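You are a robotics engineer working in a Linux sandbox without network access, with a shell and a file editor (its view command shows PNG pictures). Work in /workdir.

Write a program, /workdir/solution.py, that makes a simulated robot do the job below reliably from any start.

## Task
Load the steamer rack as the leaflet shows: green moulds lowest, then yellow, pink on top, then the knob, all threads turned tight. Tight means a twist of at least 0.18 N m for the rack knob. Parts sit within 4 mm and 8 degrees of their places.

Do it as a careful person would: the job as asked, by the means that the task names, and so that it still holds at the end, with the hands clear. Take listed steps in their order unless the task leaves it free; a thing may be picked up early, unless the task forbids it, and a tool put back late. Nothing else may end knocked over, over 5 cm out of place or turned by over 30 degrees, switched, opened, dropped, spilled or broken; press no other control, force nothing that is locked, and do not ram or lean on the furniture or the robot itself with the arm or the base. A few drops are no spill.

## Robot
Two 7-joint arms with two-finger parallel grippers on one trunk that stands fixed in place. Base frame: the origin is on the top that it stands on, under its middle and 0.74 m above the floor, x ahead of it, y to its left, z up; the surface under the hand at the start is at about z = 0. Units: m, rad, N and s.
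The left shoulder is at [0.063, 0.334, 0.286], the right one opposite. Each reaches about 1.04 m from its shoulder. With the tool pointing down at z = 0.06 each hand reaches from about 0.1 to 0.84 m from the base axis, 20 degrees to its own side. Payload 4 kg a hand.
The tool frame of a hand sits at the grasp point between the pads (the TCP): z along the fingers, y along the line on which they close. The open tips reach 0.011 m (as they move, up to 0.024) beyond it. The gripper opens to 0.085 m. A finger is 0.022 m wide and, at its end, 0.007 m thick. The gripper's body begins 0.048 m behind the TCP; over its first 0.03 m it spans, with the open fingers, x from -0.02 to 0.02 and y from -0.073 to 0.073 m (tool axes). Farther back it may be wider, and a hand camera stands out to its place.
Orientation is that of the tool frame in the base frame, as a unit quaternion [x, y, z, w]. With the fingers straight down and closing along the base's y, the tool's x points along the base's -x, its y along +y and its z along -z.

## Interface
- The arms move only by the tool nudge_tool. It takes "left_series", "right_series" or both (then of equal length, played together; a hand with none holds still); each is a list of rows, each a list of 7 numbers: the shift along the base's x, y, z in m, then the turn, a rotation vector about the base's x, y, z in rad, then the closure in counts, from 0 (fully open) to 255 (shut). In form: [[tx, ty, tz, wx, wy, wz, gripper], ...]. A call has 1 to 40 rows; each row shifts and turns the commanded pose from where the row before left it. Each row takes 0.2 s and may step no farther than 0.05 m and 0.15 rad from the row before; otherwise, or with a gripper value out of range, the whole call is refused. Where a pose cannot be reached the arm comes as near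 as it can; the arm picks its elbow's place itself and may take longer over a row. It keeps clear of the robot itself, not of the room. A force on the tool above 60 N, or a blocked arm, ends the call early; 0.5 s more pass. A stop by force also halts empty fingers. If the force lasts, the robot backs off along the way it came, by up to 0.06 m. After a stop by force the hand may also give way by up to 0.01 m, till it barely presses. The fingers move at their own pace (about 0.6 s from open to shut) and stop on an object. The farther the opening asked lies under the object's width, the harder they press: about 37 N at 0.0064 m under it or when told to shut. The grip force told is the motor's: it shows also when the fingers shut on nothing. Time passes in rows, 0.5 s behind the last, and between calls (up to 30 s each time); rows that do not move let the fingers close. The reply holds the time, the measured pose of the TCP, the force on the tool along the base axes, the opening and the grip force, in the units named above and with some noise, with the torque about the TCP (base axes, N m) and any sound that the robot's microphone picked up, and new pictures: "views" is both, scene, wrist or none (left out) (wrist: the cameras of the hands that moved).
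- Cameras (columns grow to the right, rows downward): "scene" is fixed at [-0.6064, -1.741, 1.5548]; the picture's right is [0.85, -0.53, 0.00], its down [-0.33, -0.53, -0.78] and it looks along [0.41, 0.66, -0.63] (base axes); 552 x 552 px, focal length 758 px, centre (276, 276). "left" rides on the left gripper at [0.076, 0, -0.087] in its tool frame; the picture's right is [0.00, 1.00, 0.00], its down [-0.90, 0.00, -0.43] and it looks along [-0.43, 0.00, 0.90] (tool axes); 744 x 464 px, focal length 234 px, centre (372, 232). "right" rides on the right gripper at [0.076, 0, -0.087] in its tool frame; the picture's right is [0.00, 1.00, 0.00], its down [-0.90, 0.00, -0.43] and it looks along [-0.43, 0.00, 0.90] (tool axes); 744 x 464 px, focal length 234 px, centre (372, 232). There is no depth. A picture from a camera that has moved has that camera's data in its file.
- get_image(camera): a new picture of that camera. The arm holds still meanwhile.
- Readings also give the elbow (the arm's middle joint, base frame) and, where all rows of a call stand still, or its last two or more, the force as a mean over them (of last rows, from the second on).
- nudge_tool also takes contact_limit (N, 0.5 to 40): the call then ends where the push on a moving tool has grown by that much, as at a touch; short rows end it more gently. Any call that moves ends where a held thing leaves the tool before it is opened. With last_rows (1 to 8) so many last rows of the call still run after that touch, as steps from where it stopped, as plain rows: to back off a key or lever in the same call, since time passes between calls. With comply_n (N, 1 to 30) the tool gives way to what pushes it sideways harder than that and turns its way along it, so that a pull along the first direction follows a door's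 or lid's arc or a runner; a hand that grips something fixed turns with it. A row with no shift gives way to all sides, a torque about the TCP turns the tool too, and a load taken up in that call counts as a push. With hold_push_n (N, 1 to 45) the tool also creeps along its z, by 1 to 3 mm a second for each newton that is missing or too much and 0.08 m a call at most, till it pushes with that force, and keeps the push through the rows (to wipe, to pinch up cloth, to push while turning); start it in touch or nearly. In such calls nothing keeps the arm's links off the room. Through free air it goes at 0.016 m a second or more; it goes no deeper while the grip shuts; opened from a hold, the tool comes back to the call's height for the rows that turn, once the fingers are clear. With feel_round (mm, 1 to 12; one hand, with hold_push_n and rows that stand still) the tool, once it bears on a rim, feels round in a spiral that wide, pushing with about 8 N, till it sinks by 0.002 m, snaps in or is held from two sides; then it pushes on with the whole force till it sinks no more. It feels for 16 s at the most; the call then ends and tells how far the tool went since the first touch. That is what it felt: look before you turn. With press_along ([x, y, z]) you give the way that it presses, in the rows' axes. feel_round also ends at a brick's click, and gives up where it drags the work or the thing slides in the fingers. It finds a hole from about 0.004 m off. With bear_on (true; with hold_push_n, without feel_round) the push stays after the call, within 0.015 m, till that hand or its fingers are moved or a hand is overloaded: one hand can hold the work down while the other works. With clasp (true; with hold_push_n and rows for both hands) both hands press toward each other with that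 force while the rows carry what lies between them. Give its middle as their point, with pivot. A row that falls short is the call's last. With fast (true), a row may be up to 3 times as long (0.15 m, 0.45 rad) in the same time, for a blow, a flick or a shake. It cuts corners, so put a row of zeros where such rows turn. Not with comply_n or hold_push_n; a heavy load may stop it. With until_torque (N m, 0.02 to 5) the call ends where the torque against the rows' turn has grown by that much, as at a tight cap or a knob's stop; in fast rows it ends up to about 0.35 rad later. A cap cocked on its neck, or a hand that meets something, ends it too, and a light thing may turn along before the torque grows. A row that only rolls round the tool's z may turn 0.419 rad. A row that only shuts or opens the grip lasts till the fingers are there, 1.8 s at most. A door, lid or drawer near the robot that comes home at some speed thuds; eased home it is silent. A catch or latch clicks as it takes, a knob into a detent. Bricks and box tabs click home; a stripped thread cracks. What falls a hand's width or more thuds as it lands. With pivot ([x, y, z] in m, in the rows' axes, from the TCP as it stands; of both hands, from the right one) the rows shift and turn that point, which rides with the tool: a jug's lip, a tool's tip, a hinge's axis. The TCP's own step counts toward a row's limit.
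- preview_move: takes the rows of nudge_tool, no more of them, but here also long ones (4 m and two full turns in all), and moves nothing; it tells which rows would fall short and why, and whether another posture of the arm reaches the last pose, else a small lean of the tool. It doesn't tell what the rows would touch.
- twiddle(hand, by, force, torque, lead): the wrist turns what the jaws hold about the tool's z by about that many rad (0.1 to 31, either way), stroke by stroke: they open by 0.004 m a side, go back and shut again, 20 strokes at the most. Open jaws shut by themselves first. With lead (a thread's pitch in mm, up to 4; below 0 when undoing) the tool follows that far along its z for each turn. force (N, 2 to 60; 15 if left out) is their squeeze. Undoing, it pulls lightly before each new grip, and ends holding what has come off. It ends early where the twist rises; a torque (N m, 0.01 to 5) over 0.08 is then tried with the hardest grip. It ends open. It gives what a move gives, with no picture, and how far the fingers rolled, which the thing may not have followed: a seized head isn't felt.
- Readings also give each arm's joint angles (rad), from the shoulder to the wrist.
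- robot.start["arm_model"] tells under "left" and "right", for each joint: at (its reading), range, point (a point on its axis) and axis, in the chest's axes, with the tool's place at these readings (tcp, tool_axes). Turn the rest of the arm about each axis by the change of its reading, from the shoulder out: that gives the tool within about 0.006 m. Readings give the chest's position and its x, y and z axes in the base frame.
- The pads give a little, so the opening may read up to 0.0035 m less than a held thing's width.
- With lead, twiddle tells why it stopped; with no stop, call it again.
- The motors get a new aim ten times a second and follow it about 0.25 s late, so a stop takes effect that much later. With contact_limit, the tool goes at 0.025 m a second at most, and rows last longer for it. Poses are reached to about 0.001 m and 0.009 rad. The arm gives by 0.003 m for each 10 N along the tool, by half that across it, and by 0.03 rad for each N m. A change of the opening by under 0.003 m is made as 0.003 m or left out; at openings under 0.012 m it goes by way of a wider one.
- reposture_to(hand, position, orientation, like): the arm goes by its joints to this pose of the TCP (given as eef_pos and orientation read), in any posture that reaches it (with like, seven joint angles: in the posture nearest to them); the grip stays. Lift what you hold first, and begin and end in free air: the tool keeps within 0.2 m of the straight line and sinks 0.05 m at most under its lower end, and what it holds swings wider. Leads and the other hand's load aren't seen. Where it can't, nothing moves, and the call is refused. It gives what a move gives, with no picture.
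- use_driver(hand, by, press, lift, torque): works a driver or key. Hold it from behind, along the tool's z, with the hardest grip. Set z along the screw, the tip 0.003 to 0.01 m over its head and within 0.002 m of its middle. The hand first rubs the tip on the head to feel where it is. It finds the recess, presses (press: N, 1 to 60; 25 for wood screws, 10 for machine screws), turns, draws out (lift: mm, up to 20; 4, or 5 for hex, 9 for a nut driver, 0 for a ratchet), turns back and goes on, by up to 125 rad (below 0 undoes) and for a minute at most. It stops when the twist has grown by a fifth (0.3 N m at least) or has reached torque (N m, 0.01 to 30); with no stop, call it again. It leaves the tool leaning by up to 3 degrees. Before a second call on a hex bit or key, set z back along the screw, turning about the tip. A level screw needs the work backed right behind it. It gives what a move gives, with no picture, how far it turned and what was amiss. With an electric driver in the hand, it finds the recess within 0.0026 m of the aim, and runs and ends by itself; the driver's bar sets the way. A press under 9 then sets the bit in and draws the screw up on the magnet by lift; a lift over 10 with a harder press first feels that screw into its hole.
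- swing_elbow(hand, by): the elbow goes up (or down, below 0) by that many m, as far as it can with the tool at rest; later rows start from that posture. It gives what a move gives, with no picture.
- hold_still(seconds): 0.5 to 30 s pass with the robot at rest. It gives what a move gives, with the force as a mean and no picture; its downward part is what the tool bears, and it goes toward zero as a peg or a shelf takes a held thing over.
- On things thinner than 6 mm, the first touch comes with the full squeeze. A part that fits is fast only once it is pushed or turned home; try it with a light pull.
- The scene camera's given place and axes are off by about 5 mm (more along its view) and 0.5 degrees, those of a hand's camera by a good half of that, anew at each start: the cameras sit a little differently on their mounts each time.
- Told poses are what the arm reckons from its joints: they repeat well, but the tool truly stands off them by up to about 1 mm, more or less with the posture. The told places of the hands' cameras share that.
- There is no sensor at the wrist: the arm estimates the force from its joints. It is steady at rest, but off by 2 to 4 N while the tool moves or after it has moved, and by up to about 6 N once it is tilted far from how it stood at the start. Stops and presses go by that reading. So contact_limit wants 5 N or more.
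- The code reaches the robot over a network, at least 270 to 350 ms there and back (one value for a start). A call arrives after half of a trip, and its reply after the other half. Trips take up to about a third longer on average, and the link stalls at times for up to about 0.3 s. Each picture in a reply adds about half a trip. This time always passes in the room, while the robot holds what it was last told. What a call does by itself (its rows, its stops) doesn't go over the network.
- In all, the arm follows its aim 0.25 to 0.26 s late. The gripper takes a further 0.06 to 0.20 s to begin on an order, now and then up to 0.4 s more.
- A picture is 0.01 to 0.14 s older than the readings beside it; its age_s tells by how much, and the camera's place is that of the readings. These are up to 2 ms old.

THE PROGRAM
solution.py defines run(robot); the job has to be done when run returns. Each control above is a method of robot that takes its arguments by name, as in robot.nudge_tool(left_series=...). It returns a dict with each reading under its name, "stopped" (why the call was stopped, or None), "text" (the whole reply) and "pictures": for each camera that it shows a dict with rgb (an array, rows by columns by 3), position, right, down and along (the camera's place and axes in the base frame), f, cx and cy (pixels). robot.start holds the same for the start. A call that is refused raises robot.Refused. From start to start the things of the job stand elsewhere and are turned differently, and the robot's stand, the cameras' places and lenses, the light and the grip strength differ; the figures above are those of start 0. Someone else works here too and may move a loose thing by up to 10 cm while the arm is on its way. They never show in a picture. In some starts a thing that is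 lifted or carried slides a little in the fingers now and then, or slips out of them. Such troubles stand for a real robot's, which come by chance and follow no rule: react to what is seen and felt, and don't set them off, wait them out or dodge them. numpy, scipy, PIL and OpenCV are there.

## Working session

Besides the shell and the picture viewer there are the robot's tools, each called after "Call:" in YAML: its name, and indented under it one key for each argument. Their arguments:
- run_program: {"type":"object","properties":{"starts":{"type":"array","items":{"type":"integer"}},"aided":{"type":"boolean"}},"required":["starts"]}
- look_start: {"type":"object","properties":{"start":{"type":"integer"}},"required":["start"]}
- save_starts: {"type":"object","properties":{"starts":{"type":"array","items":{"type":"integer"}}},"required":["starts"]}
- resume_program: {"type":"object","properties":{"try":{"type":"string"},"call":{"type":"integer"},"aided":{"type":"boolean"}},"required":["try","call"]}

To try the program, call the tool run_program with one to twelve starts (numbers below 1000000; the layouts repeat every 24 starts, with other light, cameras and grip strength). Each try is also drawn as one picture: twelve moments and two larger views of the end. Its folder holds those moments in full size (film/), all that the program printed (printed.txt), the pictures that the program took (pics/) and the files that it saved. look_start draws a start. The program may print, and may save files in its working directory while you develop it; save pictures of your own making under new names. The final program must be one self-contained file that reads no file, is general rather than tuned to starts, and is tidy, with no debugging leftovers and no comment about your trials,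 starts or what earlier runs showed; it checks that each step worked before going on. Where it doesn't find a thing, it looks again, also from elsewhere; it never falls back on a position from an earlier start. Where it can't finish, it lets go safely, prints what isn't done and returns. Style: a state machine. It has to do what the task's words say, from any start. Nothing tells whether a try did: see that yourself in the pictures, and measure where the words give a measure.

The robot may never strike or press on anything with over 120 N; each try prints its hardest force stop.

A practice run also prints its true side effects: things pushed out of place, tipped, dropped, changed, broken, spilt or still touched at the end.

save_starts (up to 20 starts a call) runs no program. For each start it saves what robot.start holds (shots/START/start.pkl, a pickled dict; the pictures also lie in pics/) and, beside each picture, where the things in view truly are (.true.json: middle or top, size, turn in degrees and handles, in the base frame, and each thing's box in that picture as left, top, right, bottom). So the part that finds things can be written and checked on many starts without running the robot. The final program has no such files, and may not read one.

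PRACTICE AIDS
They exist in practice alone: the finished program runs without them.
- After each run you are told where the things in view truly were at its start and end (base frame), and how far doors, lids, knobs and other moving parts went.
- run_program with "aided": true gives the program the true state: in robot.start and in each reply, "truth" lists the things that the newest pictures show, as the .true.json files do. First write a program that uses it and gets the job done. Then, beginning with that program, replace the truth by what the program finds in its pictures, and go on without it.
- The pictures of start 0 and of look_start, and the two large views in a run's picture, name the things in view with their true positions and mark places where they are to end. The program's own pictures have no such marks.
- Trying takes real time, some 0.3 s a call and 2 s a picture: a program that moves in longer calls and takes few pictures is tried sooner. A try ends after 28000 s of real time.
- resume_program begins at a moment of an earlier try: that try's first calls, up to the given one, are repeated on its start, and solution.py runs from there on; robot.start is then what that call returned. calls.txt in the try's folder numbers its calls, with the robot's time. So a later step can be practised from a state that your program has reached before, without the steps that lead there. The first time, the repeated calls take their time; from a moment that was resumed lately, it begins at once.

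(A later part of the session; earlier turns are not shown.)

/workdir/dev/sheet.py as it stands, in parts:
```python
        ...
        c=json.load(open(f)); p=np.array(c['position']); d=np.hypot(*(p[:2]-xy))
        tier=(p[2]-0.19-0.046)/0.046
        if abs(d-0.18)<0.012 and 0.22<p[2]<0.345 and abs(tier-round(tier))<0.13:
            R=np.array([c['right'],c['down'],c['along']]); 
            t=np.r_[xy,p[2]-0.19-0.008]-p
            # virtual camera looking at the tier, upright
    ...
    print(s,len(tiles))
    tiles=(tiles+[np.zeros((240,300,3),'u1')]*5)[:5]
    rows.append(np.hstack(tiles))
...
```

View /workdir/pics/z.png

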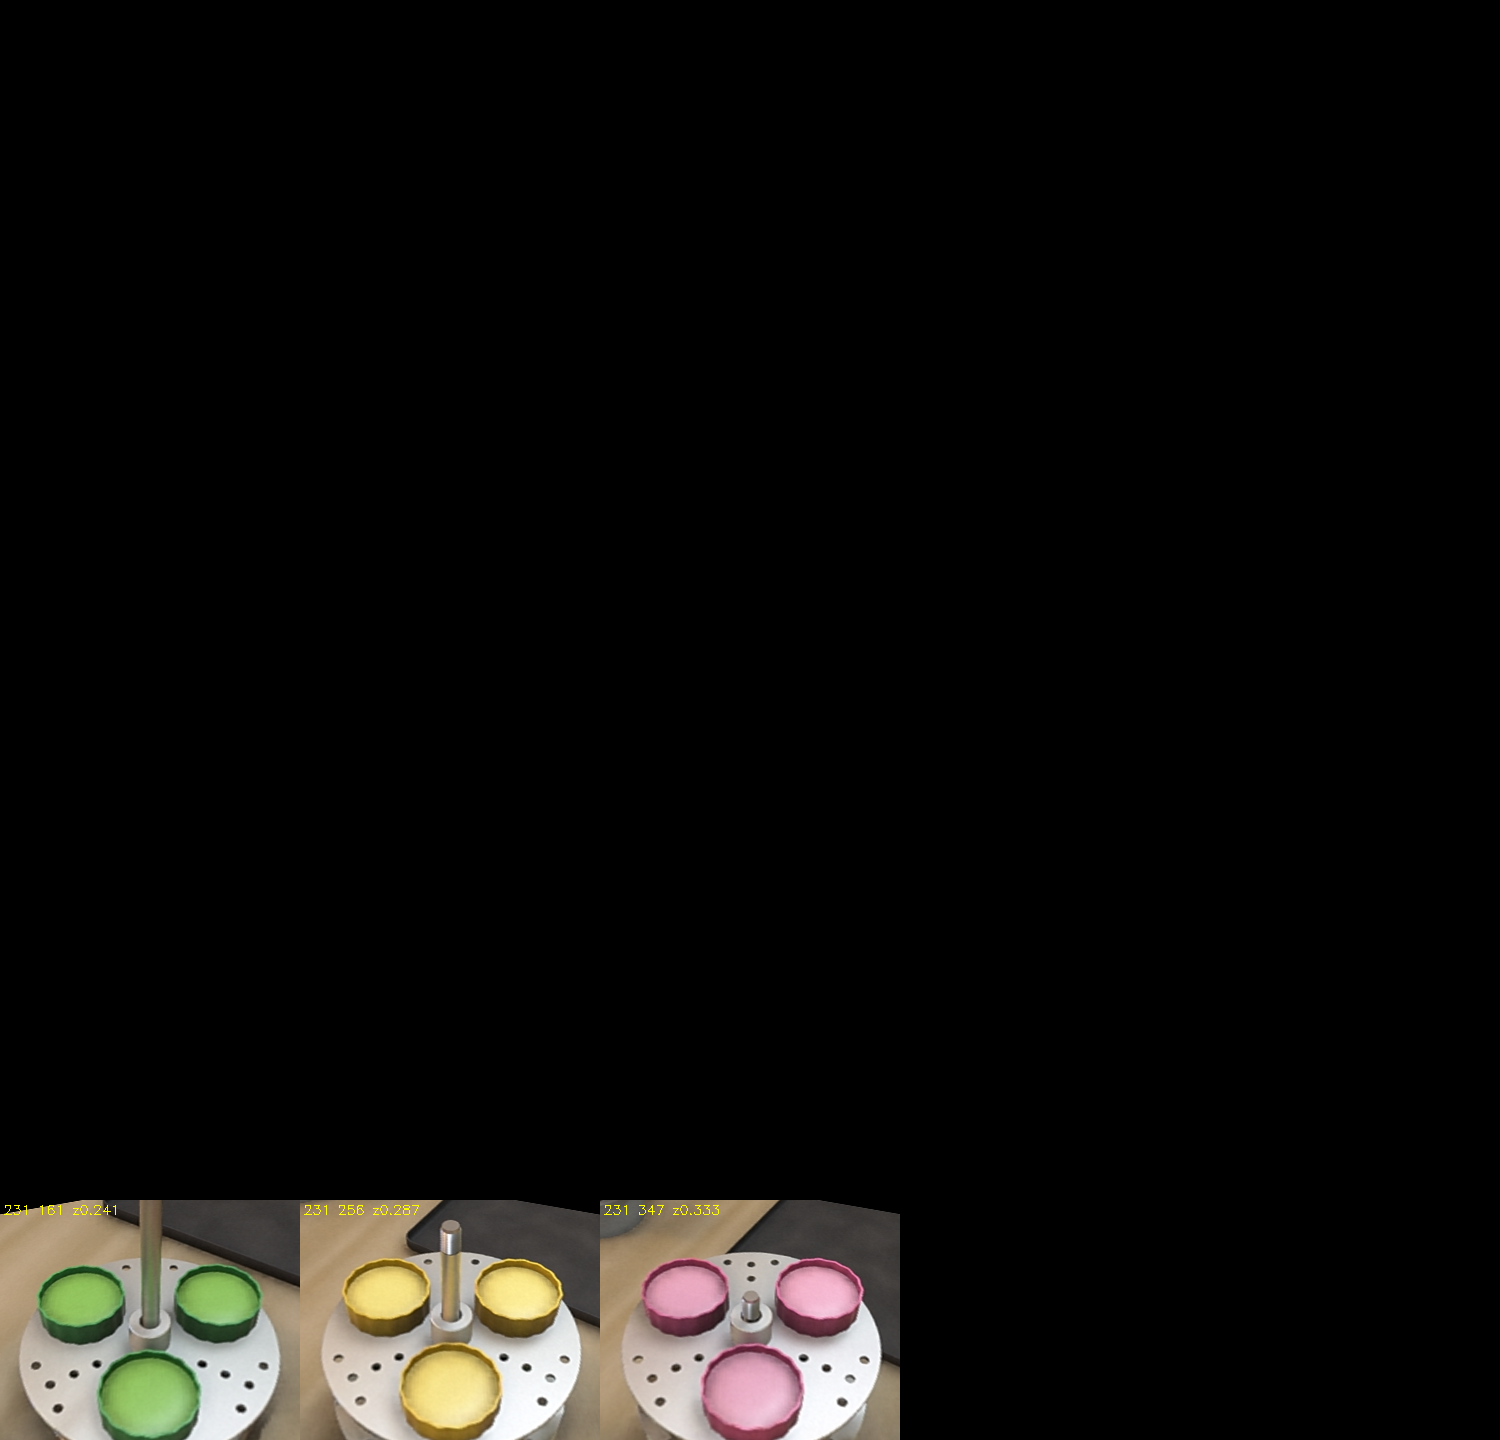

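```bash
cd /workdir && sed -i "s/tier=(p\[2\]-0.19-0.046)\/0.046/tier=(p[2]-0.19-0.054)\/0.046/; s/p\[2\]-0.19-0.008/p[2]-0.19-0.018/; s/tiles=(tiles+\[np.zeros((240,300,3),'u1')\]\*5)\[:5\]/tiles=(tiles+[np.zeros((240,300,3),'u1')]*5)[:5]/" dev/sheet.py && rm -f pics/z.png; python dev/sheet.py 043 226:0.296,-0.197 227:0.286,-0.157 228:0.291,0.006 229:0.419,0.006 230:0.402,-0.005 231:0.307,-0.164; cp pics/z.png pics/z1.png;  python dev/sheet.py 043 232:0.304,-0.205 233:0.257,0 234:0.377,0.002 235:0.405,-0.006 236:0.262,0.006 237:0.298,-0.157; cp pics/z.png pics/z2.png
```

```text
226 3
227 3
228 3
229 3
230 3
231 3
232 3
233 3
234 4
235 3
236 3
237 3
```

View /workdir/pics/z1.png

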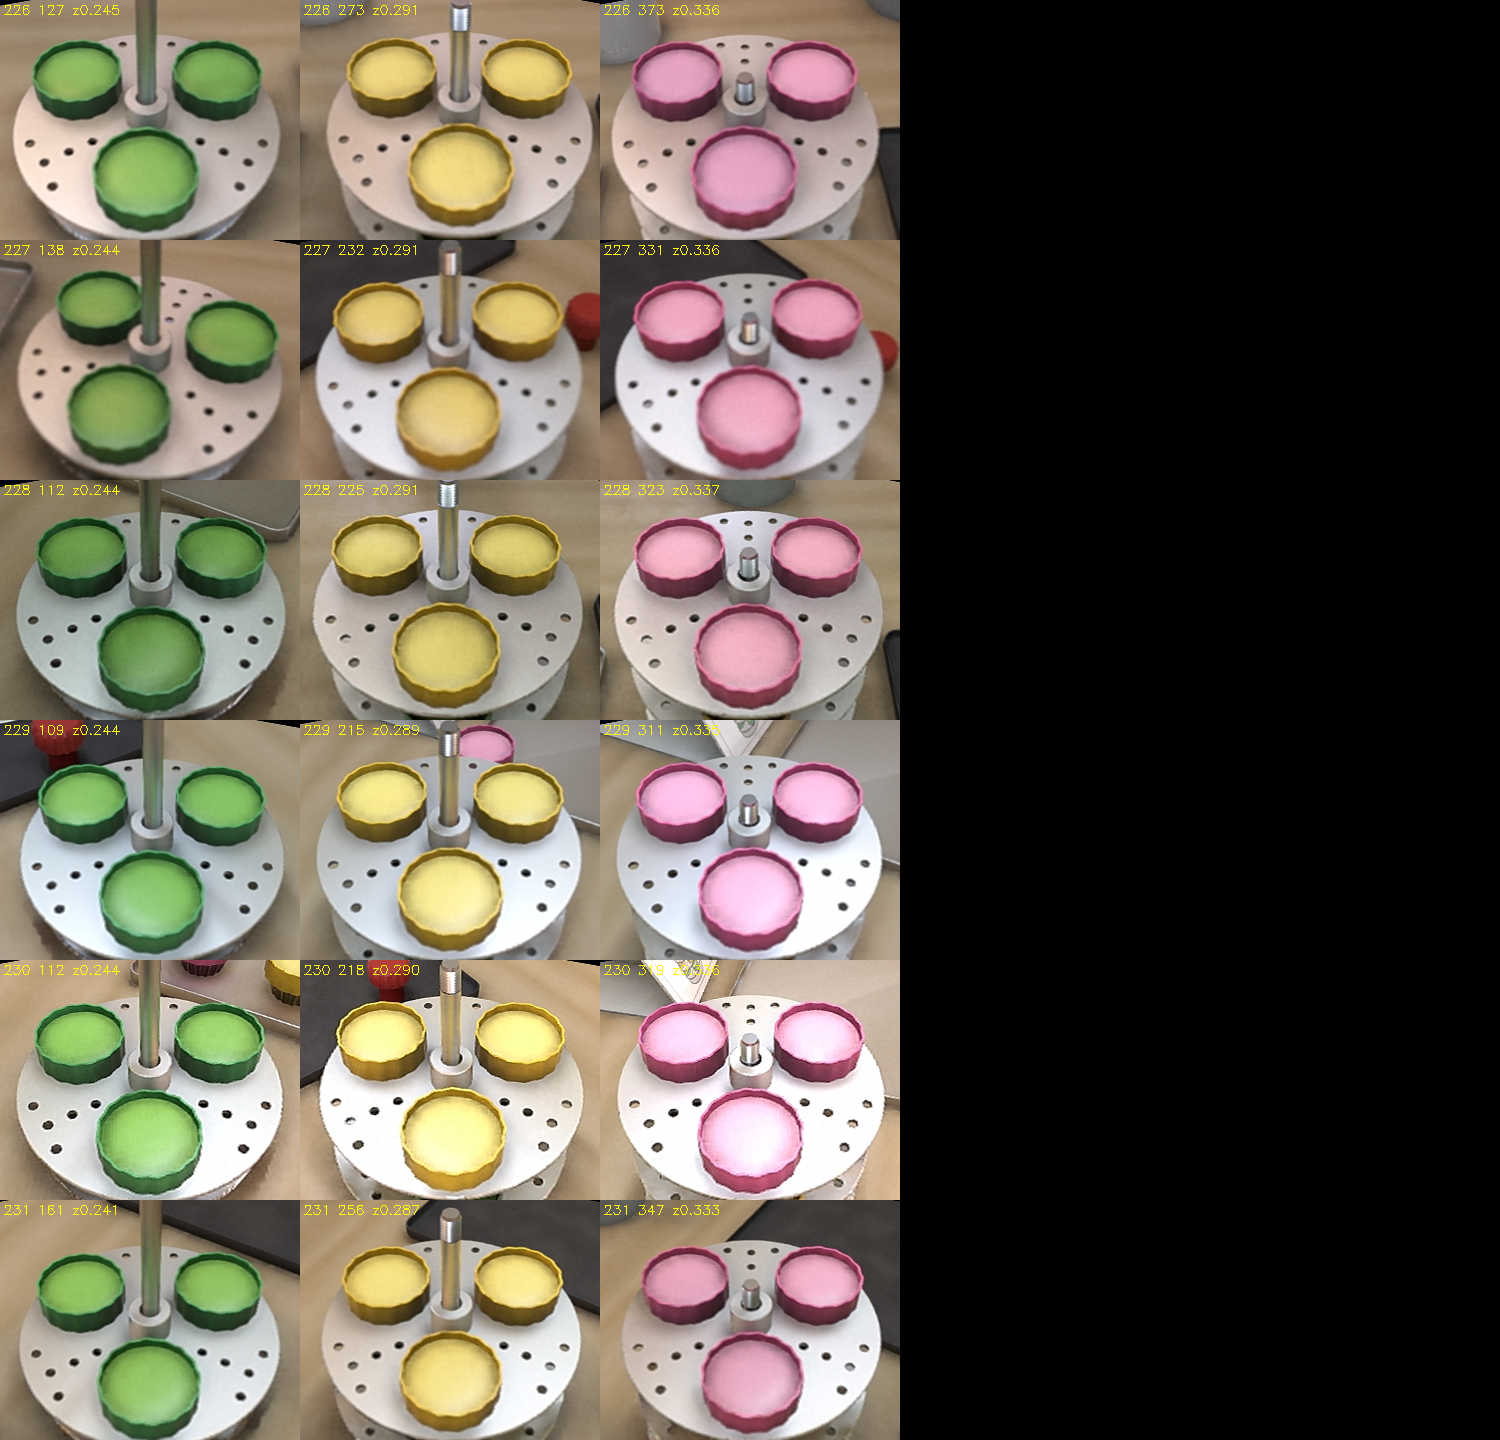

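View /workdir/pics/z2.png

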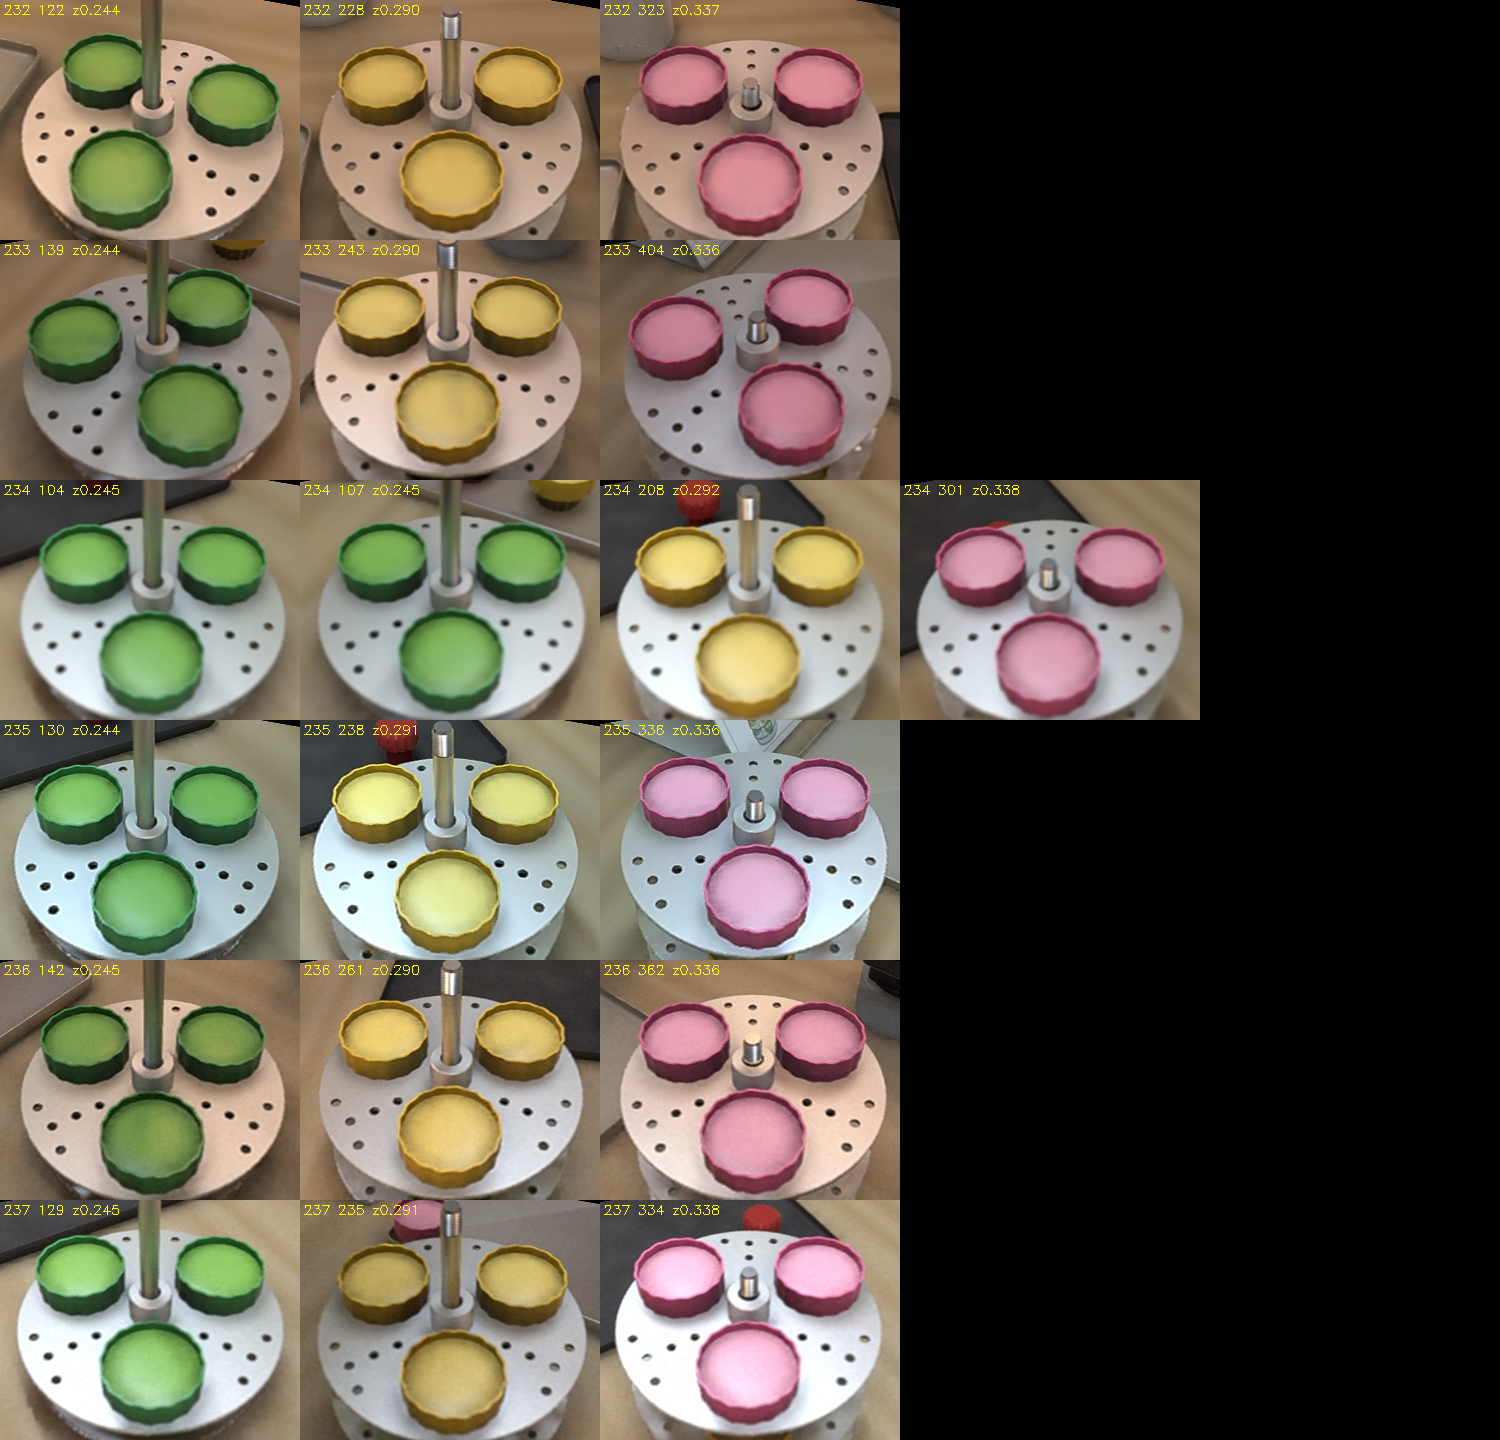

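Call:
run_program:
  starts: [238,239,240,241,242,243,244,245,246,247,248,249]

```text
start 238: the program ran to its end; ended at 991 s after 408 calls; force stops 0; side effects: none; picture: runs/044_start238/film.png
truly, at the start (base frame, m): steamer rack foot middle [0.418, -0.011, 0.081], turned 104.0 degrees; steamer plate middle [0.284, 0.373, 0.014], turned -92.0 degrees; green cake mould middle [0.358, -0.24, 0.021], turned -90.0 degrees; green cake mould middle [0.28, -0.162, 0.021], turned -90.0 degrees; green cake mould middle [0.436, -0.318, 0.021], turned -90.0 degrees; rack spacer middle [0.463, 0.389, 0.017], turned -23.0 degrees; steamer plate middle [0.28, 0.209, 0.014], turned -92.0 degrees; yellow cake mould middle [0.28, -0.318, 0.021], turned -90.0 degrees; yellow cake mould middle [0.358, -0.162, 0.021], turned -90.0 degrees; yellow cake mould middle [0.436, -0.24, 0.021], turned -90.0 degrees; rack spacer middle [0.484, 0.436, 0.017], turned 118.0 degrees; steamer plate middle [0.423, 0.287, 0.014], turned -92.0 degrees; pink cake mould middle [0.166, -0.319, 0.017], turned 97.0 degrees; pink cake mould middle [0.358, -0.318, 0.021], turned -90.0 degrees; pink cake mould middle [0.436, -0.162, 0.021], turned -90.0 degrees; rack knob middle [0.434, 0.167, 0.024], turned -92.0 degrees
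truly, at the end (base frame, m): steamer rack foot middle [0.418, -0.011, 0.081], turned 104.0 degrees; steamer plate middle [0.417, -0.012, 0.136], turned 129.0 degrees; steamer plate middle [0.418, -0.012, 0.044], turned -111.0 degrees; steamer plate middle [0.418, -0.012, 0.09], turned -112.0 degrees; pink cake mould middle [0.459, -0.027, 0.128], turned 65.0 degrees; pink cake mould middle [0.409, 0.033, 0.128], turned -62.0 degrees; pink cake mould middle [0.382, -0.04, 0.128], turned -62.0 degrees; rack knob middle [0.418, -0.011, 0.166], turned -131.0 degrees; rack tray middle [0.352, 0.289, 0.007], turned -92.0 degrees; red tea towel middle [0.347, -0.475, 0.018], its own corners [[0.403, -0.417, 0.001], [0.441, -0.461, 0.001], [0.25, -0.561, 0.001], [0.28, -0.359, 0.01]], 24% lying open
carry: the left hand did not arrive: stopped in row 5 (left hand): the held thing left the tool; the commanded pose is now the measured one
The rack is loaded and its knob is tight.

start 239: the program ran to its end; ended at 996 s after 406 calls; force stops 0; side effects: none; picture: runs/044_start239/film.png
truly, at the start (base frame, m): steamer rack foot middle [0.426, -0.026, 0.081], turned -90.0 degrees; steamer plate middle [0.298, 0.361, 0.014], turned -90.0 degrees; green cake mould middle [0.358, -0.24, 0.021], turned -90.0 degrees; green cake mould middle [0.258, -0.18, 0.021], turned 73.0 degrees; green cake mould middle [0.461, -0.312, 0.021], turned -107.0 degrees; rack spacer middle [0.327, 0.498, 0.013], turned -73.0 degrees; steamer plate middle [0.297, 0.197, 0.014], turned -90.0 degrees; yellow cake mould middle [0.289, -0.275, 0.021], turned 85.0 degrees; yellow cake mould middle [0.358, -0.162, 0.021], turned -90.0 degrees; yellow cake mould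 middle [0.436, -0.24, 0.021], turned -90.0 degrees; rack spacer middle [0.497, 0.488, 0.013], turned -137.0 degrees; steamer plate middle [0.439, 0.279, 0.014], turned -90.0 degrees; pink cake mould middle [0.086, -0.218, 0.017], turned 93.0 degrees; pink cake mould middle [0.358, -0.318, 0.021], turned -90.0 degrees; pink cake mould middle [0.436, -0.162, 0.021], turned -90.0 degrees; rack knob middle [0.452, 0.158, 0.024], turned -90.0 degrees
truly, at the end (base frame, m): steamer rack foot middle [0.426, -0.026, 0.081], turned -91.0 degrees; steamer plate middle [0.426, -0.027, 0.136], turned 147.0 degrees; green cake mould middle [0.401, -0.065, 0.036], turned -121.0 degrees; steamer plate middle [0.426, -0.026, 0.044], turned -92.0 degrees; yellow cake mould middle [0.402, -0.066, 0.082], turned -78.0 degrees; steamer plate middle [0.426, -0.026, 0.09], turned 149.0 degrees; pink cake mould middle [0.404, 0.014, 0.128], turned -16.0 degrees; pink cake mould middle [0.472, -0.03, 0.128], turned -48.0 degrees; pink cake mould middle [0.401, -0.066, 0.128], turned -94.0 degrees; rack knob middle [0.426, -0.026, 0.166], turned -133.0 degrees; rack tray middle [0.368, 0.279, 0.007], turned -90.0 degrees; red tea towel middle [0.347, -0.475, 0.018], its own corners [[0.403, -0.417, 0.001], [0.441, -0.461, 0.001], [0.25, -0.561, 0.001], [0.279, -0.359, 0.01]], 24% lying open
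The rack is loaded and its knob is tight.

start 240: the program ran to its end; ended at 1071 s after 437 calls; force stops 0; side effects: none; picture: runs/044_start240/film.png
truly, at the start (base frame, m): steamer rack foot middle [0.248, -0.143, 0.081], turned -150.0 degrees; steamer plate middle [0.258, 0.217, 0.014], turned -90.0 degrees; green cake mould middle [0.308, -0.39, 0.021], turned -90.0 degrees; green cake mould middle [0.23, -0.312, 0.021], turned -90.0 degrees; green cake mould middle [0.386, -0.468, 0.021], turned -90.0 degrees; rack spacer middle [0.371, 0.358, 0.013], turned -156.0 degrees; steamer plate middle [0.258, 0.053, 0.014], turned -90.0 degrees; yellow cake mould middle [0.091, -0.436, 0.017], turned -104.0 degrees; yellow cake mould middle [0.308, -0.312, 0.021], turned -90.0 degrees; yellow cake mould middle [0.386, -0.39, 0.021], turned -90.0 degrees; rack spacer middle [0.434, 0.363, 0.013], turned 168.0 degrees; steamer plate middle [0.399, 0.135, 0.014], turned -90.0 degrees; pink cake mould middle [0.214, -0.451, 0.021], turned 169.0 degrees; pink cake mould middle [0.308, -0.468, 0.021], turned -90.0 degrees; pink cake mould middle [0.386, -0.312, 0.021], turned -90.0 degrees; rack knob middle [0.397, -0.123, 0.02], turned 35.0 degrees
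truly, at the end (base frame, m): steamer rack foot middle [0.248, -0.143, 0.081], turned -150.0 degrees; steamer plate middle [0.248, -0.143, 0.136], turned 166.0 degrees; green cake mould middle [0.24, -0.189, 0.036], turned -47.0 degrees; green cake mould middle [0.292, -0.128, 0.036], turned -61.0 degrees; steamer plate middle [0.248, -0.143, 0.044], turned 169.0 degrees; yellow cake mould middle [0.237, -0.188, 0.082], turned -47.0 degrees; steamer plate middle [0.248, -0.143, 0.09], turned 167.0 degrees; pink cake mould middle [0.237, -0.188, 0.128], turned -120.0 degrees; pink cake mould middle [0.215, -0.112, 0.128], turned -5.0 degrees; pink cake mould middle [0.291, -0.131, 0.128], turned -4.0 degrees; rack knob middle [0.248, -0.143, 0.166], turned -6.0 degrees; red tea towel middle [0.297, -0.625, 0.018], its own corners [[0.353, -0.567, 0.001], [0.39, -0.611, 0.001], [0.2, -0.711, 0.001], [0.229, -0.509, 0.01]], 24% lying open; rack tray middle [0.328, 0.135, 0.007], turned -90.0 degrees; mould tray middle [0.308, -0.39, 0.007], turned -90.0 degrees
The rack is loaded and its knob is tight.

start 241: the program ran to its end; ended at 1201 s after 462 calls; force stops 0; side effects: none; picture: runs/044_start241/film.png
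truly, at the start (base frame, m): steamer rack foot middle [0.193, -0.212, 0.081], turned 100.0 degrees; steamer plate middle [0.196, 0.164, 0.014], turned -90.0 degrees; green cake mould middle [0.258, -0.44, 0.021], turned -90.0 degrees; green cake mould middle [0.186, -0.341, 0.021], turned -91.0 degrees; green cake mould middle [0.336, -0.518, 0.021], turned -90.0 degrees; rack spacer middle [0.409, 0.288, 0.013], turned -148.0 degrees; steamer plate middle [0.196, 0.0, 0.014], turned -90.0 degrees; yellow cake mould middle [0.18, -0.518, 0.021], turned -90.0 degrees; yellow cake mould middle [0.258, -0.362, 0.021], turned -90.0 degrees; yellow cake mould middle [0.336, -0.44, 0.021], turned -90.0 degrees; rack spacer middle [0.32, 0.287, 0.013], turned -126.0 degrees; steamer plate middle [0.337, 0.082, 0.014], turned -90.0 degrees; pink cake mould middle [-0.012, -0.425, 0.017], turned 56.0 degrees; pink cake mould middle [0.258, -0.518, 0.021], turned -90.0 degrees; pink cake mould middle [0.336, -0.362, 0.021], turned -90.0 degrees; rack knob middle [0.372, -0.223, 0.02], turned 148.0 degrees
truly, at the end (base frame, m): steamer rack foot middle [0.193, -0.212, 0.081], turned 99.0 degrees; steamer plate middle [0.193, -0.213, 0.136], turned 51.0 degrees; green cake mould middle [0.186, -0.258, 0.036], turned -33.0 degrees; steamer plate middle [0.193, -0.213, 0.044], turned -68.0 degrees; yellow cake mould middle [0.186, -0.258, 0.082], turned -15.0 degrees; steamer plate middle [0.193, -0.213, 0.09], turned -68.0 degrees; pink cake mould middle [0.236, -0.197, 0.128], turned -172.0 degrees; pink cake mould middle [0.156, -0.184, 0.128], turned -2.0 degrees; pink cake mould middle [0.186, -0.257, 0.128], turned -63.0 degrees; rack knob middle [0.193, -0.212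, 0.166], turned 152.0 degrees; red tea towel middle [0.247, -0.675, 0.018], its own corners [[0.303, -0.617, 0.001], [0.341, -0.661, 0.001], [0.15, -0.761, 0.001], [0.18, -0.559, 0.01]], 24% lying open; mould tray middle [0.258, -0.44, 0.007], turned -90.0 degrees; rack tray middle [0.266, 0.082, 0.007], turned -90.0 degrees; steamer leaflet middle [0.516, -0.561, 0.133], turned -87.0 degrees
The rack is loaded and its knob is tight.

start 242: the program ran to its end; ended at 1167 s after 472 calls; force stops 0; side effects: none; picture: runs/044_start242/film.png
truly, at the start (base frame, m): steamer rack foot middle [0.239, -0.014, 0.081], turned 89.0 degrees; steamer plate middle [0.208, 0.367, 0.014], turned -90.0 degrees; green cake mould middle [0.241, -0.235, 0.021], turned 6.0 degrees; green cake mould middle [0.18, -0.162, 0.021], turned -90.0 degrees; green cake mould middle [0.336, -0.318, 0.021], turned -90.0 degrees; rack spacer middle [0.23, 0.492, 0.013], turned -102.0 degrees; steamer plate middle [0.208, 0.203, 0.014], turned -90.0 degrees; yellow cake mould middle [0.18, -0.318, 0.021], turned -90.0 degrees; yellow cake mould middle [0.258, -0.162, 0.021], turned -90.0 degrees; yellow cake mould middle [0.336, -0.24, 0.021], turned -90.0 degrees; rack spacer middle [0.354, 0.506, 0.013], turned 25.0 degrees; steamer plate middle [0.349, 0.285, 0.014], turned -90.0 degrees; pink cake mould middle [-0.003, -0.23, 0.017], turned -125.0 degrees; pink cake mould middle [0.258, -0.318, 0.021], turned -90.0 degrees; pink cake mould middle [0.336, -0.162, 0.021], turned -90.0 degrees; rack knob middle [0.373, 0.134, 0.024], turned 131.0 degrees
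truly, at the end (base frame, m): steamer rack foot middle [0.239, -0.014, 0.081], turned 89.0 degrees; steamer plate middle [0.239, -0.014, 0.136], turned 168.0 degrees; green cake mould middle [0.204, 0.016, 0.036], turned 59.0 degrees; steamer plate middle [0.239, -0.014, 0.044], turned 170.0 degrees; yellow cake mould middle [0.206, 0.016, 0.082], turned -122.0 degrees; steamer plate middle [0.239, -0.015, 0.09], turned -73.0 degrees; pink cake mould middle [0.282, 0.0, 0.128], turned 175.0 degrees; pink cake mould middle [0.205, 0.015, 0.128], turned -62.0 degrees; pink cake mould middle [0.229, -0.059, 0.128], turned -93.0 degrees; rack knob middle [0.239, -0.014, 0.166], turned 73.0 degrees; red tea towel middle [0.247, -0.475, 0.018], its own corners [[0.303, -0.417, 0.001], [0.341, -0.461, 0.001], [0.15, -0.561, 0.001], [0.179, -0.359, 0.01]], 24% lying open; rack tray middle [0.278, 0.285, 0.007], turned -90.0 degrees; mould tray middle [0.258, -0.24, 0.007], turned -90.0 degrees
approach: the spacer is not where it was
The rack is loaded and its knob is tight.

start 243: the program ran to its end; ended at 1142 s after 464 calls; force stops 0; side effects: none; picture: runs/044_start243/film.png
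truly, at the start (base frame, m): steamer rack foot middle [0.328, -0.22, 0.081], turned -95.0 degrees; steamer plate middle [0.292, 0.166, 0.014], turned -90.0 degrees; green cake mould middle [0.358, -0.44, 0.021], turned -90.0 degrees; green cake mould middle [0.261, -0.35, 0.021], turned 79.0 degrees; green cake mould middle [0.436, -0.518, 0.021], turned -90.0 degrees; rack spacer middle [0.469, 0.189, 0.017], turned 179.0 degrees; steamer plate middle [0.291, 0.002, 0.014], turned -90.0 degrees; yellow cake mould middle [0.171, -0.445, 0.017], turned -96.0 degrees; yellow cake mould middle [0.358, -0.362, 0.021], turned -90.0 degrees; yellow cake mould middle [0.436, -0.44, 0.021], turned -90.0 degrees; rack spacer middle [0.512, 0.294, 0.013], turned 59.0 degrees; steamer plate middle [0.432, 0.083, 0.014], turned -90.0 degrees; pink cake mould middle [0.28, -0.44, 0.021], turned -90.0 degrees; pink cake mould middle [0.358, -0.518, 0.021], turned -90.0 degrees; pink cake mould middle [0.436, -0.362, 0.021], turned -90.0 degrees; rack knob middle [0.451, -0.188, 0.02], turned 101.0 degrees
truly, at the end (base frame, m): steamer rack foot middle [0.325, -0.221, 0.081], turned -100.0 degrees; steamer plate middle [0.324, -0.221, 0.136], turned 138.0 degrees; steamer plate middle [0.325, -0.22, 0.044], turned -100.0 degrees; steamer plate middle [0.325, -0.221, 0.09], turned 140.0 degrees; pink cake mould middle [0.37, -0.231, 0.128], turned -53.0 degrees; pink cake mould middle [0.294, -0.255, 0.128], turned -37.0 degrees; pink cake mould middle [0.31, -0.178, 0.128], turned -66.0 degrees; rack knob middle [0.325, -0.221, 0.166], turned 89.0 degrees; rack tray middle [0.361, 0.084, 0.007], turned -90.0 degrees; red tea towel middle [0.347, -0.675, 0.018], its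 own corners [[0.403, -0.617, 0.001], [0.441, -0.661, 0.001], [0.25, -0.761, 0.001], [0.28, -0.559, 0.01]], 24% lying open; mould tray middle [0.358, -0.44, 0.007], turned -90.0 degrees
approach: the left arm has no room to go on
inspect: a green mould is askew
grasp: the spacer is not in the fingers
The rack is loaded and its knob is tight.

start 244: the program ran to its end; ended at 1041 s after 413 calls; force stops 0; side effects: none; picture: runs/044_start244/film.png
truly, at the start (base frame, m): steamer rack foot middle [0.3, -0.139, 0.081], turned -94.0 degrees; steamer plate middle [0.251, 0.221, 0.014], turned -89.0 degrees; green cake mould middle [0.308, -0.39, 0.021], turned -90.0 degrees; green cake mould middle [0.216, -0.288, 0.021], turned 11.0 degrees; green cake mould middle [0.386, -0.468, 0.021], turned -90.0 degrees; rack spacer middle [0.406, 0.29, 0.017], turned 124.0 degrees; steamer plate middle [0.253, 0.057, 0.014], turned -89.0 degrees; yellow cake mould middle [0.063, -0.492, 0.017], turned -8.0 degrees; yellow cake mould middle [0.308, -0.312, 0.021], turned -90.0 degrees; yellow cake mould middle [0.386, -0.39, 0.021], turned -90.0 degrees; rack spacer middle [0.346, 0.354, 0.013], turned 1.0 degrees; steamer plate middle [0.393, 0.14, 0.014], turned -89.0 degrees; pink cake mould middle [0.23, -0.39, 0.021], turned -90.0 degrees; pink cake mould middle [0.308, -0.468, 0.021], turned -90.0 degrees; pink cake mould middle [0.386, -0.312, 0.021], turned -90.0 degrees; rack knob middle [0.425, -0.129, 0.02], turned 108.0 degrees
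truly, at the end (base frame, m): steamer rack foot middle [0.3, -0.141, 0.081], turned -94.0 degrees; steamer plate middle [0.299, -0.141, 0.136], turned 147.0 degrees; green cake mould middle [0.278, -0.181, 0.036], turned -30.0 degrees; steamer plate middle [0.3, -0.14, 0.044], turned 151.0 degrees; steamer plate middle [0.3, -0.141, 0.09], turned 149.0 degrees; pink cake mould middle [0.346, -0.143, 0.128], turned -34.0 degrees; pink cake mould middle [0.275, -0.179, 0.128], turned -34.0 degrees; pink cake mould middle [0.279, -0.101, 0.128], turned -49.0 degrees; rack knob middle [0.3, -0.141, 0.166], turned 158.0 degrees; red tea towel middle [0.297, -0.625, 0.018], its own corners [[0.353, -0.567, 0.001], [0.39, -0.611, 0.001], [0.2, -0.711, 0.001], [0.229, -0.509, 0.01]], 24% lying open; rack tray middle [0.322, 0.139, 0.007], turned -89.0 degrees; mould tray middle [0.308, -0.39, 0.007], turned -90.0 degrees
inspect: the right elbow did not swing: it fell short
inspect: the right elbow did not swing: it fell short
The rack is loaded and its knob is tight.

start 245: the program ran to its end; ended at 1094 s after 426 calls; force stops 0; side effects: none; picture: runs/044_start245/film.png
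truly, at the start (base frame, m): steamer rack foot middle [0.401, 0.001, 0.081], turned -87.0 degrees; steamer plate middle [0.308, 0.367, 0.014], turned -90.0 degrees; green cake mould middle [0.358, -0.24, 0.021], turned -90.0 degrees; green cake mould middle [0.28, -0.162, 0.021], turned -90.0 degrees; green cake mould middle [0.436, -0.318, 0.021], turned -90.0 degrees; rack spacer middle [0.408, 0.516, 0.013], turned 163.0 degrees; steamer plate middle [0.308, 0.203, 0.014], turned -90.0 degrees; yellow cake mould middle [0.173, -0.211, 0.017], turned -72.0 degrees; yellow cake mould middle [0.358, -0.162, 0.021], turned -90.0 degrees; yellow cake mould middle [0.451, -0.236, 0.021], turned -30.0 degrees; rack spacer middle [0.438, 0.402, 0.017], turned -1.0 degrees; steamer plate middle [0.449, 0.285, 0.014], turned -90.0 degrees; pink cake mould middle [0.162, -0.307, 0.017], turned 119.0 degrees; pink cake mould middle [0.358, -0.318, 0.021], turned -90.0 degrees; pink cake mould middle [0.436, -0.162, 0.021], turned -90.0 degrees; rack knob middle [0.426, 0.158, 0.024], turned 126.0 degrees
truly, at the end (base frame, m): steamer rack foot middle [0.402, 0.0, 0.081], turned -87.0 degrees; steamer plate middle [0.401, -0.001, 0.136], turned 143.0 degrees; green cake mould middle [0.377, -0.04, 0.036], turned -107.0 degrees; green cake mould middle [0.447, -0.002, 0.036], turned -90.0 degrees; green cake mould middle [0.378, 0.04, 0.036], turned -47.0 degrees; steamer plate middle [0.401, -0.001, 0.044], turned -91.0 degrees; yellow cake mould middle [0.382, 0.041, 0.082], turned -44.0 degrees; yellow cake mould middle [0.447, -0.005, 0.082], turned -63.0 degrees; yellow cake mould middle [0.375, -0.038, 0.082], turned -1.0 degrees; steamer plate middle [0.402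, -0.001, 0.09], turned -95.0 degrees; pink cake mould middle [0.383, 0.041, 0.128], turned -155.0 degrees; pink cake mould middle [0.446, -0.006, 0.128], turned -35.0 degrees; pink cake mould middle [0.374, -0.037, 0.128], turned -107.0 degrees; rack knob middle [0.402, 0.0, 0.166], turned 86.0 degrees; rack tray middle [0.378, 0.285, 0.007], turned -90.0 degrees; red tea towel middle [0.347, -0.475, 0.018], its own corners [[0.403, -0.417, 0.001], [0.441, -0.461, 0.001], [0.25, -0.561, 0.001], [0.279, -0.359, 0.01]], 24% lying open
The rack is loaded and its knob is tight.

start 246: the program ran to its end; ended at 1296 s after 476 calls; force stops 0; side effects: none; picture: runs/044_start246/film.png
truly, at the start (base frame, m): steamer rack foot middle [0.19, 0.004, 0.081], turned 113.0 degrees; steamer plate middle [0.208, 0.367, 0.014], turned -90.0 degrees; green cake mould middle [0.258, -0.24, 0.021], turned -90.0 degrees; green cake mould middle [0.181, -0.185, 0.021], turned 99.0 degrees; green cake mould middle [0.336, -0.318, 0.021], turned -90.0 degrees; rack spacer middle [0.37, 0.534, 0.013], turned 178.0 degrees; steamer plate middle [0.208, 0.203, 0.014], turned -90.0 degrees; yellow cake mould middle [-0.019, -0.25, 0.017], turned -4.0 degrees; yellow cake mould middle [0.258, -0.162, 0.021], turned -90.0 degrees; yellow cake mould middle [0.336, -0.24, 0.021], turned -90.0 degrees; rack spacer middle [0.353, 0.48, 0.013], turned -75.0 degrees; steamer plate middle [0.349, 0.285, 0.014], turned -90.0 degrees; pink cake mould middle [0.059, -0.204, 0.017], turned -2.0 degrees; pink cake mould middle [0.258, -0.318, 0.021], turned -90.0 degrees; pink cake mould middle [0.336, -0.162, 0.021], turned -90.0 degrees; rack knob middle [0.352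, 0.138, 0.024], turned -125.0 degrees
truly, at the end (base frame, m): steamer rack foot middle [0.19, 0.004, 0.081], turned 113.0 degrees; steamer plate middle [0.19, 0.003, 0.136], turned -173.0 degrees; green cake mould middle [0.146, 0.02, 0.036], turned 75.0 degrees; steamer plate middle [0.19, 0.003, 0.044], turned -51.0 degrees; yellow cake mould middle [0.147, 0.019, 0.082], turned -46.0 degrees; steamer plate middle [0.19, 0.003, 0.09], turned -172.0 degrees; pink cake mould middle [0.226, 0.031, 0.128], turned -34.0 degrees; pink cake mould middle [0.148, 0.021, 0.128], turned -48.0 degrees; pink cake mould middle [0.195, -0.043, 0.128], turned -93.0 degrees; rack knob middle [0.19, 0.004, 0.166], turned 178.0 degrees; red tea towel middle [0.247, -0.475, 0.018], its own corners [[0.303, -0.417, 0.001], [0.341, -0.461, 0.001], [0.15, -0.561, 0.001], [0.179, -0.359, 0.01]], 24% lying open; rack tray middle [0.278, 0.285, 0.007], turned -90.0 degrees; mould tray middle [0.258, -0.24, 0.007], turned -90.0 degrees
approach: the yellow mould is not where it was
The rack is loaded and its knob is tight.

start 247: the program ran to its end; ended at 547 s after 205 calls; force stops 0; side effects: none; picture: runs/044_start247/film.png
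truly, at the start (base frame, m): steamer rack foot middle [0.404, 0.001, 0.081], turned -52.0 degrees; steamer plate middle [0.308, 0.367, 0.014], turned -90.0 degrees; green cake mould middle [0.358, -0.24, 0.021], turned -90.0 degrees; green cake mould middle [0.28, -0.162, 0.021], turned -90.0 degrees; green cake mould middle [0.452, -0.311, 0.021], turned 166.0 degrees; rack spacer middle [0.358, 0.537, 0.013], turned -117.0 degrees; steamer plate middle [0.308, 0.203, 0.014], turned -90.0 degrees; yellow cake mould middle [0.28, -0.318, 0.021], turned -90.0 degrees; yellow cake mould middle [0.358, -0.162, 0.021], turned -90.0 degrees; yellow cake mould middle [0.436, -0.24, 0.021], turned -90.0 degrees; rack spacer middle [0.504, 0.497, 0.013], turned -67.0 degrees; steamer plate middle [0.449, 0.285, 0.014], turned -90.0 degrees; pink cake mould middle [0.272, -0.235, 0.021], turned -7.0 degrees; pink cake mould middle [0.358, -0.318, 0.021], turned -90.0 degrees; pink cake mould middle [0.459, -0.154, 0.021], turned -38.0 degrees; rack knob middle [0.463, 0.165, 0.024], turned -90.0 degrees
truly, at the end (base frame, m): steamer rack foot middle [0.404, 0.001, 0.081], turned -52.0 degrees; steamer plate middle [0.308, 0.367, 0.014], turned -90.0 degrees; green cake mould middle [0.378, -0.038, 0.036], turned -105.0 degrees; green cake mould middle [0.45, -0.001, 0.036], turned -90.0 degrees; green cake mould middle [0.383, 0.042, 0.036], turned -149.0 degrees; rack spacer middle [0.358, 0.537, 0.013], turned -117.0 degrees; steamer plate middle [0.404, 0.001, 0.044], turned -92.0 degrees; yellow cake mould middle [0.381, 0.039, 0.082], turned -40.0 degrees; yellow cake mould middle [0.433, -0.042, 0.1], turned -38.0 degrees; yellow cake mould middle [0.436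, -0.24, 0.021], turned -90.0 degrees; rack spacer middle [0.404, 0.0, 0.067], turned -128.0 degrees; steamer plate middle [0.404, 0.0, 0.09], turned -90.0 degrees; pink cake mould middle [0.272, -0.235, 0.021], turned -7.0 degrees; pink cake mould middle [0.459, -0.154, 0.021], turned -38.0 degrees; rack knob middle [0.463, 0.165, 0.024], turned -90.0 degrees; rack tray middle [0.378, 0.285, 0.007], turned -90.0 degrees
carry: the right hand did not arrive: stopped in row 12 (right hand): the held thing left the tool; the commanded pose is now the measured one
check: the yellow mould is not seen in its place
not found: yellow mould
Not done: yellow mould, yellow mould, spacer, plate, pink mould, pink mould, pink mould, knob

start 248: the program ran to its end; ended at 1022 s after 399 calls; force stops 0; side effects: none; picture: runs/044_start248/film.png
truly, at the start (base frame, m): steamer rack foot middle [0.404, -0.005, 0.081], turned 57.0 degrees; steamer plate middle [0.292, 0.364, 0.014], turned -88.0 degrees; green cake mould middle [0.358, -0.24, 0.021], turned -90.0 degrees; green cake mould middle [0.27, -0.159, 0.021], turned 7.0 degrees; green cake mould middle [0.436, -0.318, 0.021], turned -90.0 degrees; rack spacer middle [0.403, 0.537, 0.013], turned 153.0 degrees; steamer plate middle [0.299, 0.2, 0.014], turned -88.0 degrees; yellow cake mould middle [0.157, -0.282, 0.017], turned 107.0 degrees; yellow cake mould middle [0.358, -0.162, 0.021], turned -90.0 degrees; yellow cake mould middle [0.436, -0.24, 0.021], turned -90.0 degrees; rack spacer middle [0.49, 0.431, 0.017], turned 145.0 degrees; steamer plate middle [0.436, 0.287, 0.014], turned -88.0 degrees; pink cake mould middle [0.28, -0.24, 0.021], turned -90.0 degrees; pink cake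 mould middle [0.358, -0.318, 0.021], turned -90.0 degrees; pink cake mould middle [0.436, -0.162, 0.021], turned -90.0 degrees; rack knob middle [0.455, 0.168, 0.024], turned -88.0 degrees
truly, at the end (base frame, m): steamer rack foot middle [0.404, -0.005, 0.081], turned 57.0 degrees; steamer plate middle [0.404, -0.005, 0.136], turned 29.0 degrees; green cake mould middle [0.38, -0.045, 0.036], turned 169.0 degrees; green cake mould middle [0.382, 0.034, 0.036], turned -165.0 degrees; steamer plate middle [0.404, -0.005, 0.044], turned -90.0 degrees; yellow cake mould middle [0.383, 0.035, 0.082], turned 179.0 degrees; yellow cake mould middle [0.381, -0.044, 0.082], turned -46.0 degrees; steamer plate middle [0.405, -0.005, 0.09], turned 150.0 degrees; pink cake mould middle [0.382, 0.036, 0.128], turned -63.0 degrees; pink cake mould middle [0.381, -0.044, 0.128], turned -47.0 degrees; pink cake mould middle [0.45, -0.005, 0.128], turned -78.0 degrees; rack knob middle [0.404, -0.005, 0.166], turned -97.0 degrees; rack tray middle [0.366, 0.284, 0.007], turned -88.0 degrees; red tea towel middle [0.347, -0.475, 0.018], its own corners [[0.403, -0.417, 0.001], [0.441, -0.461, 0.001], [0.25, -0.561, 0.001], [0.279, -0.359, 0.01]], 24% lying open
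approach: the left arm has no room to go on
The rack is loaded and its knob is tight.

start 249: the program ran to its end; ended at 1064 s after 429 calls; force stops 0; side effects: none; picture: runs/044_start249/film.png
truly, at the start (base frame, m): steamer rack foot middle [0.377, -0.216, 0.081], turned 87.0 degrees; steamer plate middle [0.267, 0.164, 0.014], turned -82.0 degrees; green cake mould middle [0.358, -0.44, 0.021], turned -90.0 degrees; green cake mould middle [0.28, -0.362, 0.021], turned -90.0 degrees; green cake mould middle [0.436, -0.518, 0.021], turned -90.0 degrees; rack spacer middle [0.439, 0.256, 0.017], turned -174.0 degrees; steamer plate middle [0.289, 0.001, 0.014], turned -82.0 degrees; yellow cake mould middle [0.28, -0.518, 0.021], turned -90.0 degrees; yellow cake mould middle [0.358, -0.362, 0.021], turned -90.0 degrees; yellow cake mould middle [0.436, -0.44, 0.021], turned -90.0 degrees; rack spacer middle [0.465, 0.215, 0.017], turned -127.0 degrees; steamer plate middle [0.418, 0.101, 0.014], turned -82.0 degrees; pink cake mould middle [0.195, -0.498, 0.017], turned -141.0 degrees; pink cake mould middle [0.358, -0.518, 0.021], turned -90.0 degrees; pink cake mould middle [0.436, -0.362, 0.021], turned -90.0 degrees; rack knob middle [0.448, -0.016, 0.024], turned -82.0 degrees
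truly, at the end (base frame, m): steamer rack foot middle [0.376, -0.217, 0.081], turned 87.0 degrees; steamer plate middle [0.377, -0.216, 0.136], turned 152.0 degrees; green cake mould middle [0.353, -0.256, 0.036], turned -42.0 degrees; green cake mould middle [0.422, -0.216, 0.036], turned -75.0 degrees; steamer plate middle [0.376, -0.216, 0.044], turned -90.0 degrees; yellow cake mould middle [0.424, -0.217, 0.082], turned -106.0 degrees; steamer plate middle [0.376, -0.217, 0.09], turned 150.0 degrees; pink cake mould middle [0.355, -0.256, 0.128], turned -82.0 degrees; pink cake mould middle [0.424, -0.215, 0.128], turned -49.0 degrees; pink cake mould middle [0.353, -0.177, 0.128], turned -48.0 degrees; rack knob middle [0.376, -0.217, 0.166], turned -122.0 degrees; rack tray middle [0.348, 0.092, 0.007], turned -82.0 degrees; red tea towel middle [0.347, -0.675, 0.018], its own corners [[0.403, -0.617, 0.001], [0.441, -0.661, 0.001], [0.25, -0.761, 0.001], [0.28, -0.559, 0.01]], 24% lying open; mould tray middle [0.358, -0.44, 0.007], turned -90.0 degrees
The rack is loaded and its knob is tight.
```

```bash
cd /workdir && ls runs/044_start247/pics | grep png | tail -25 | tr '\n' ' '; tail -50 runs/044_start247/calls.txt | tr '\n' ';'; rm -f pics/z*.png; python dev/sheet.py 044 238:0.418,-0.011 239:0.426,-0.026 240:0.248,-0.143 241:0.193,-0.212 242:0.239,-0.014 243:0.327,-0.22; cp pics/z.png pics/z1.png;  python dev/sheet.py 044 244:0.3,-0.14 245:0.401,0 246:0.19,0.004 248:0.404,-0.005 249:0.376,-0.217; cp pics/z.png pics/z2.png
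```

```text
129_left.png 135_left.png 139_left.png 147_left.png 153_left.png 161_right.png 168_right.png 174_right.png 177_right.png 187_right.png 189_right.png 191_right.png 193_right.png 198_left.png 202_right.png 205_left.png 211_right.png 218_left.png 220_left.png 224_left.png 227_right.png 230_right.png 235_right.png 239_right.png 245_right.png 156 371.9 s get_image;157 373.2 s nudge_tool;158 373.5 s get_image;159 381.3 s nudge_tool;160 385.3 s nudge_tool;161 390.0 s nudge_tool;162 390.3 s get_image;163 395.7 s nudge_tool;164 403.2 s nudge_tool;165 403.7 s get_image;166 412.0 s nudge_tool;167 417.2 s nudge_tool;168 417.6 s get_image;169 423.8 s nudge_tool;170 431.8 s nudge_tool;171 439.3 s nudge_tool;172 442.1 s nudge_tool;173 442.4 s get_image;174 446.2 s swing_elbow;175 453.5 s nudge_tool;176 455.8 s nudge_tool;177 462.9 s nudge_tool;178 468.6 s nudge_tool;179 468.9 s get_image;180 474.3 s nudge_tool;181 474.7 s get_image;182 482.3 s nudge_tool;183 484.6 s nudge_tool;184 484.9 s get_image;185 489.4 s nudge_tool;186 495.2 s nudge_tool;187 495.5 s get_image;188 499.3 s swing_elbow;189 505.0 s nudge_tool;190 505.3 s get_image;191 511.8 s nudge_tool;192 514.3 s swing_elbow;193 516.5 s nudge_tool;194 516.9 s get_image;195 521.0 s nudge_tool;196 522.5 s swing_elbow;197 524.8 s nudge_tool;198 525.1 s get_image;199 529.5 s nudge_tool;200 532.0 s swing_elbow;201 538.1 s nudge_tool;202 540.2 s nudge_tool;203 540.6 s get_image;204 542.3 s nudge_tool;205 547.0 s nudge_tool;238 3
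239 4
240 3
241 5
242 4
243 5
244 3
245 4
246 4
248 3
249 3
```

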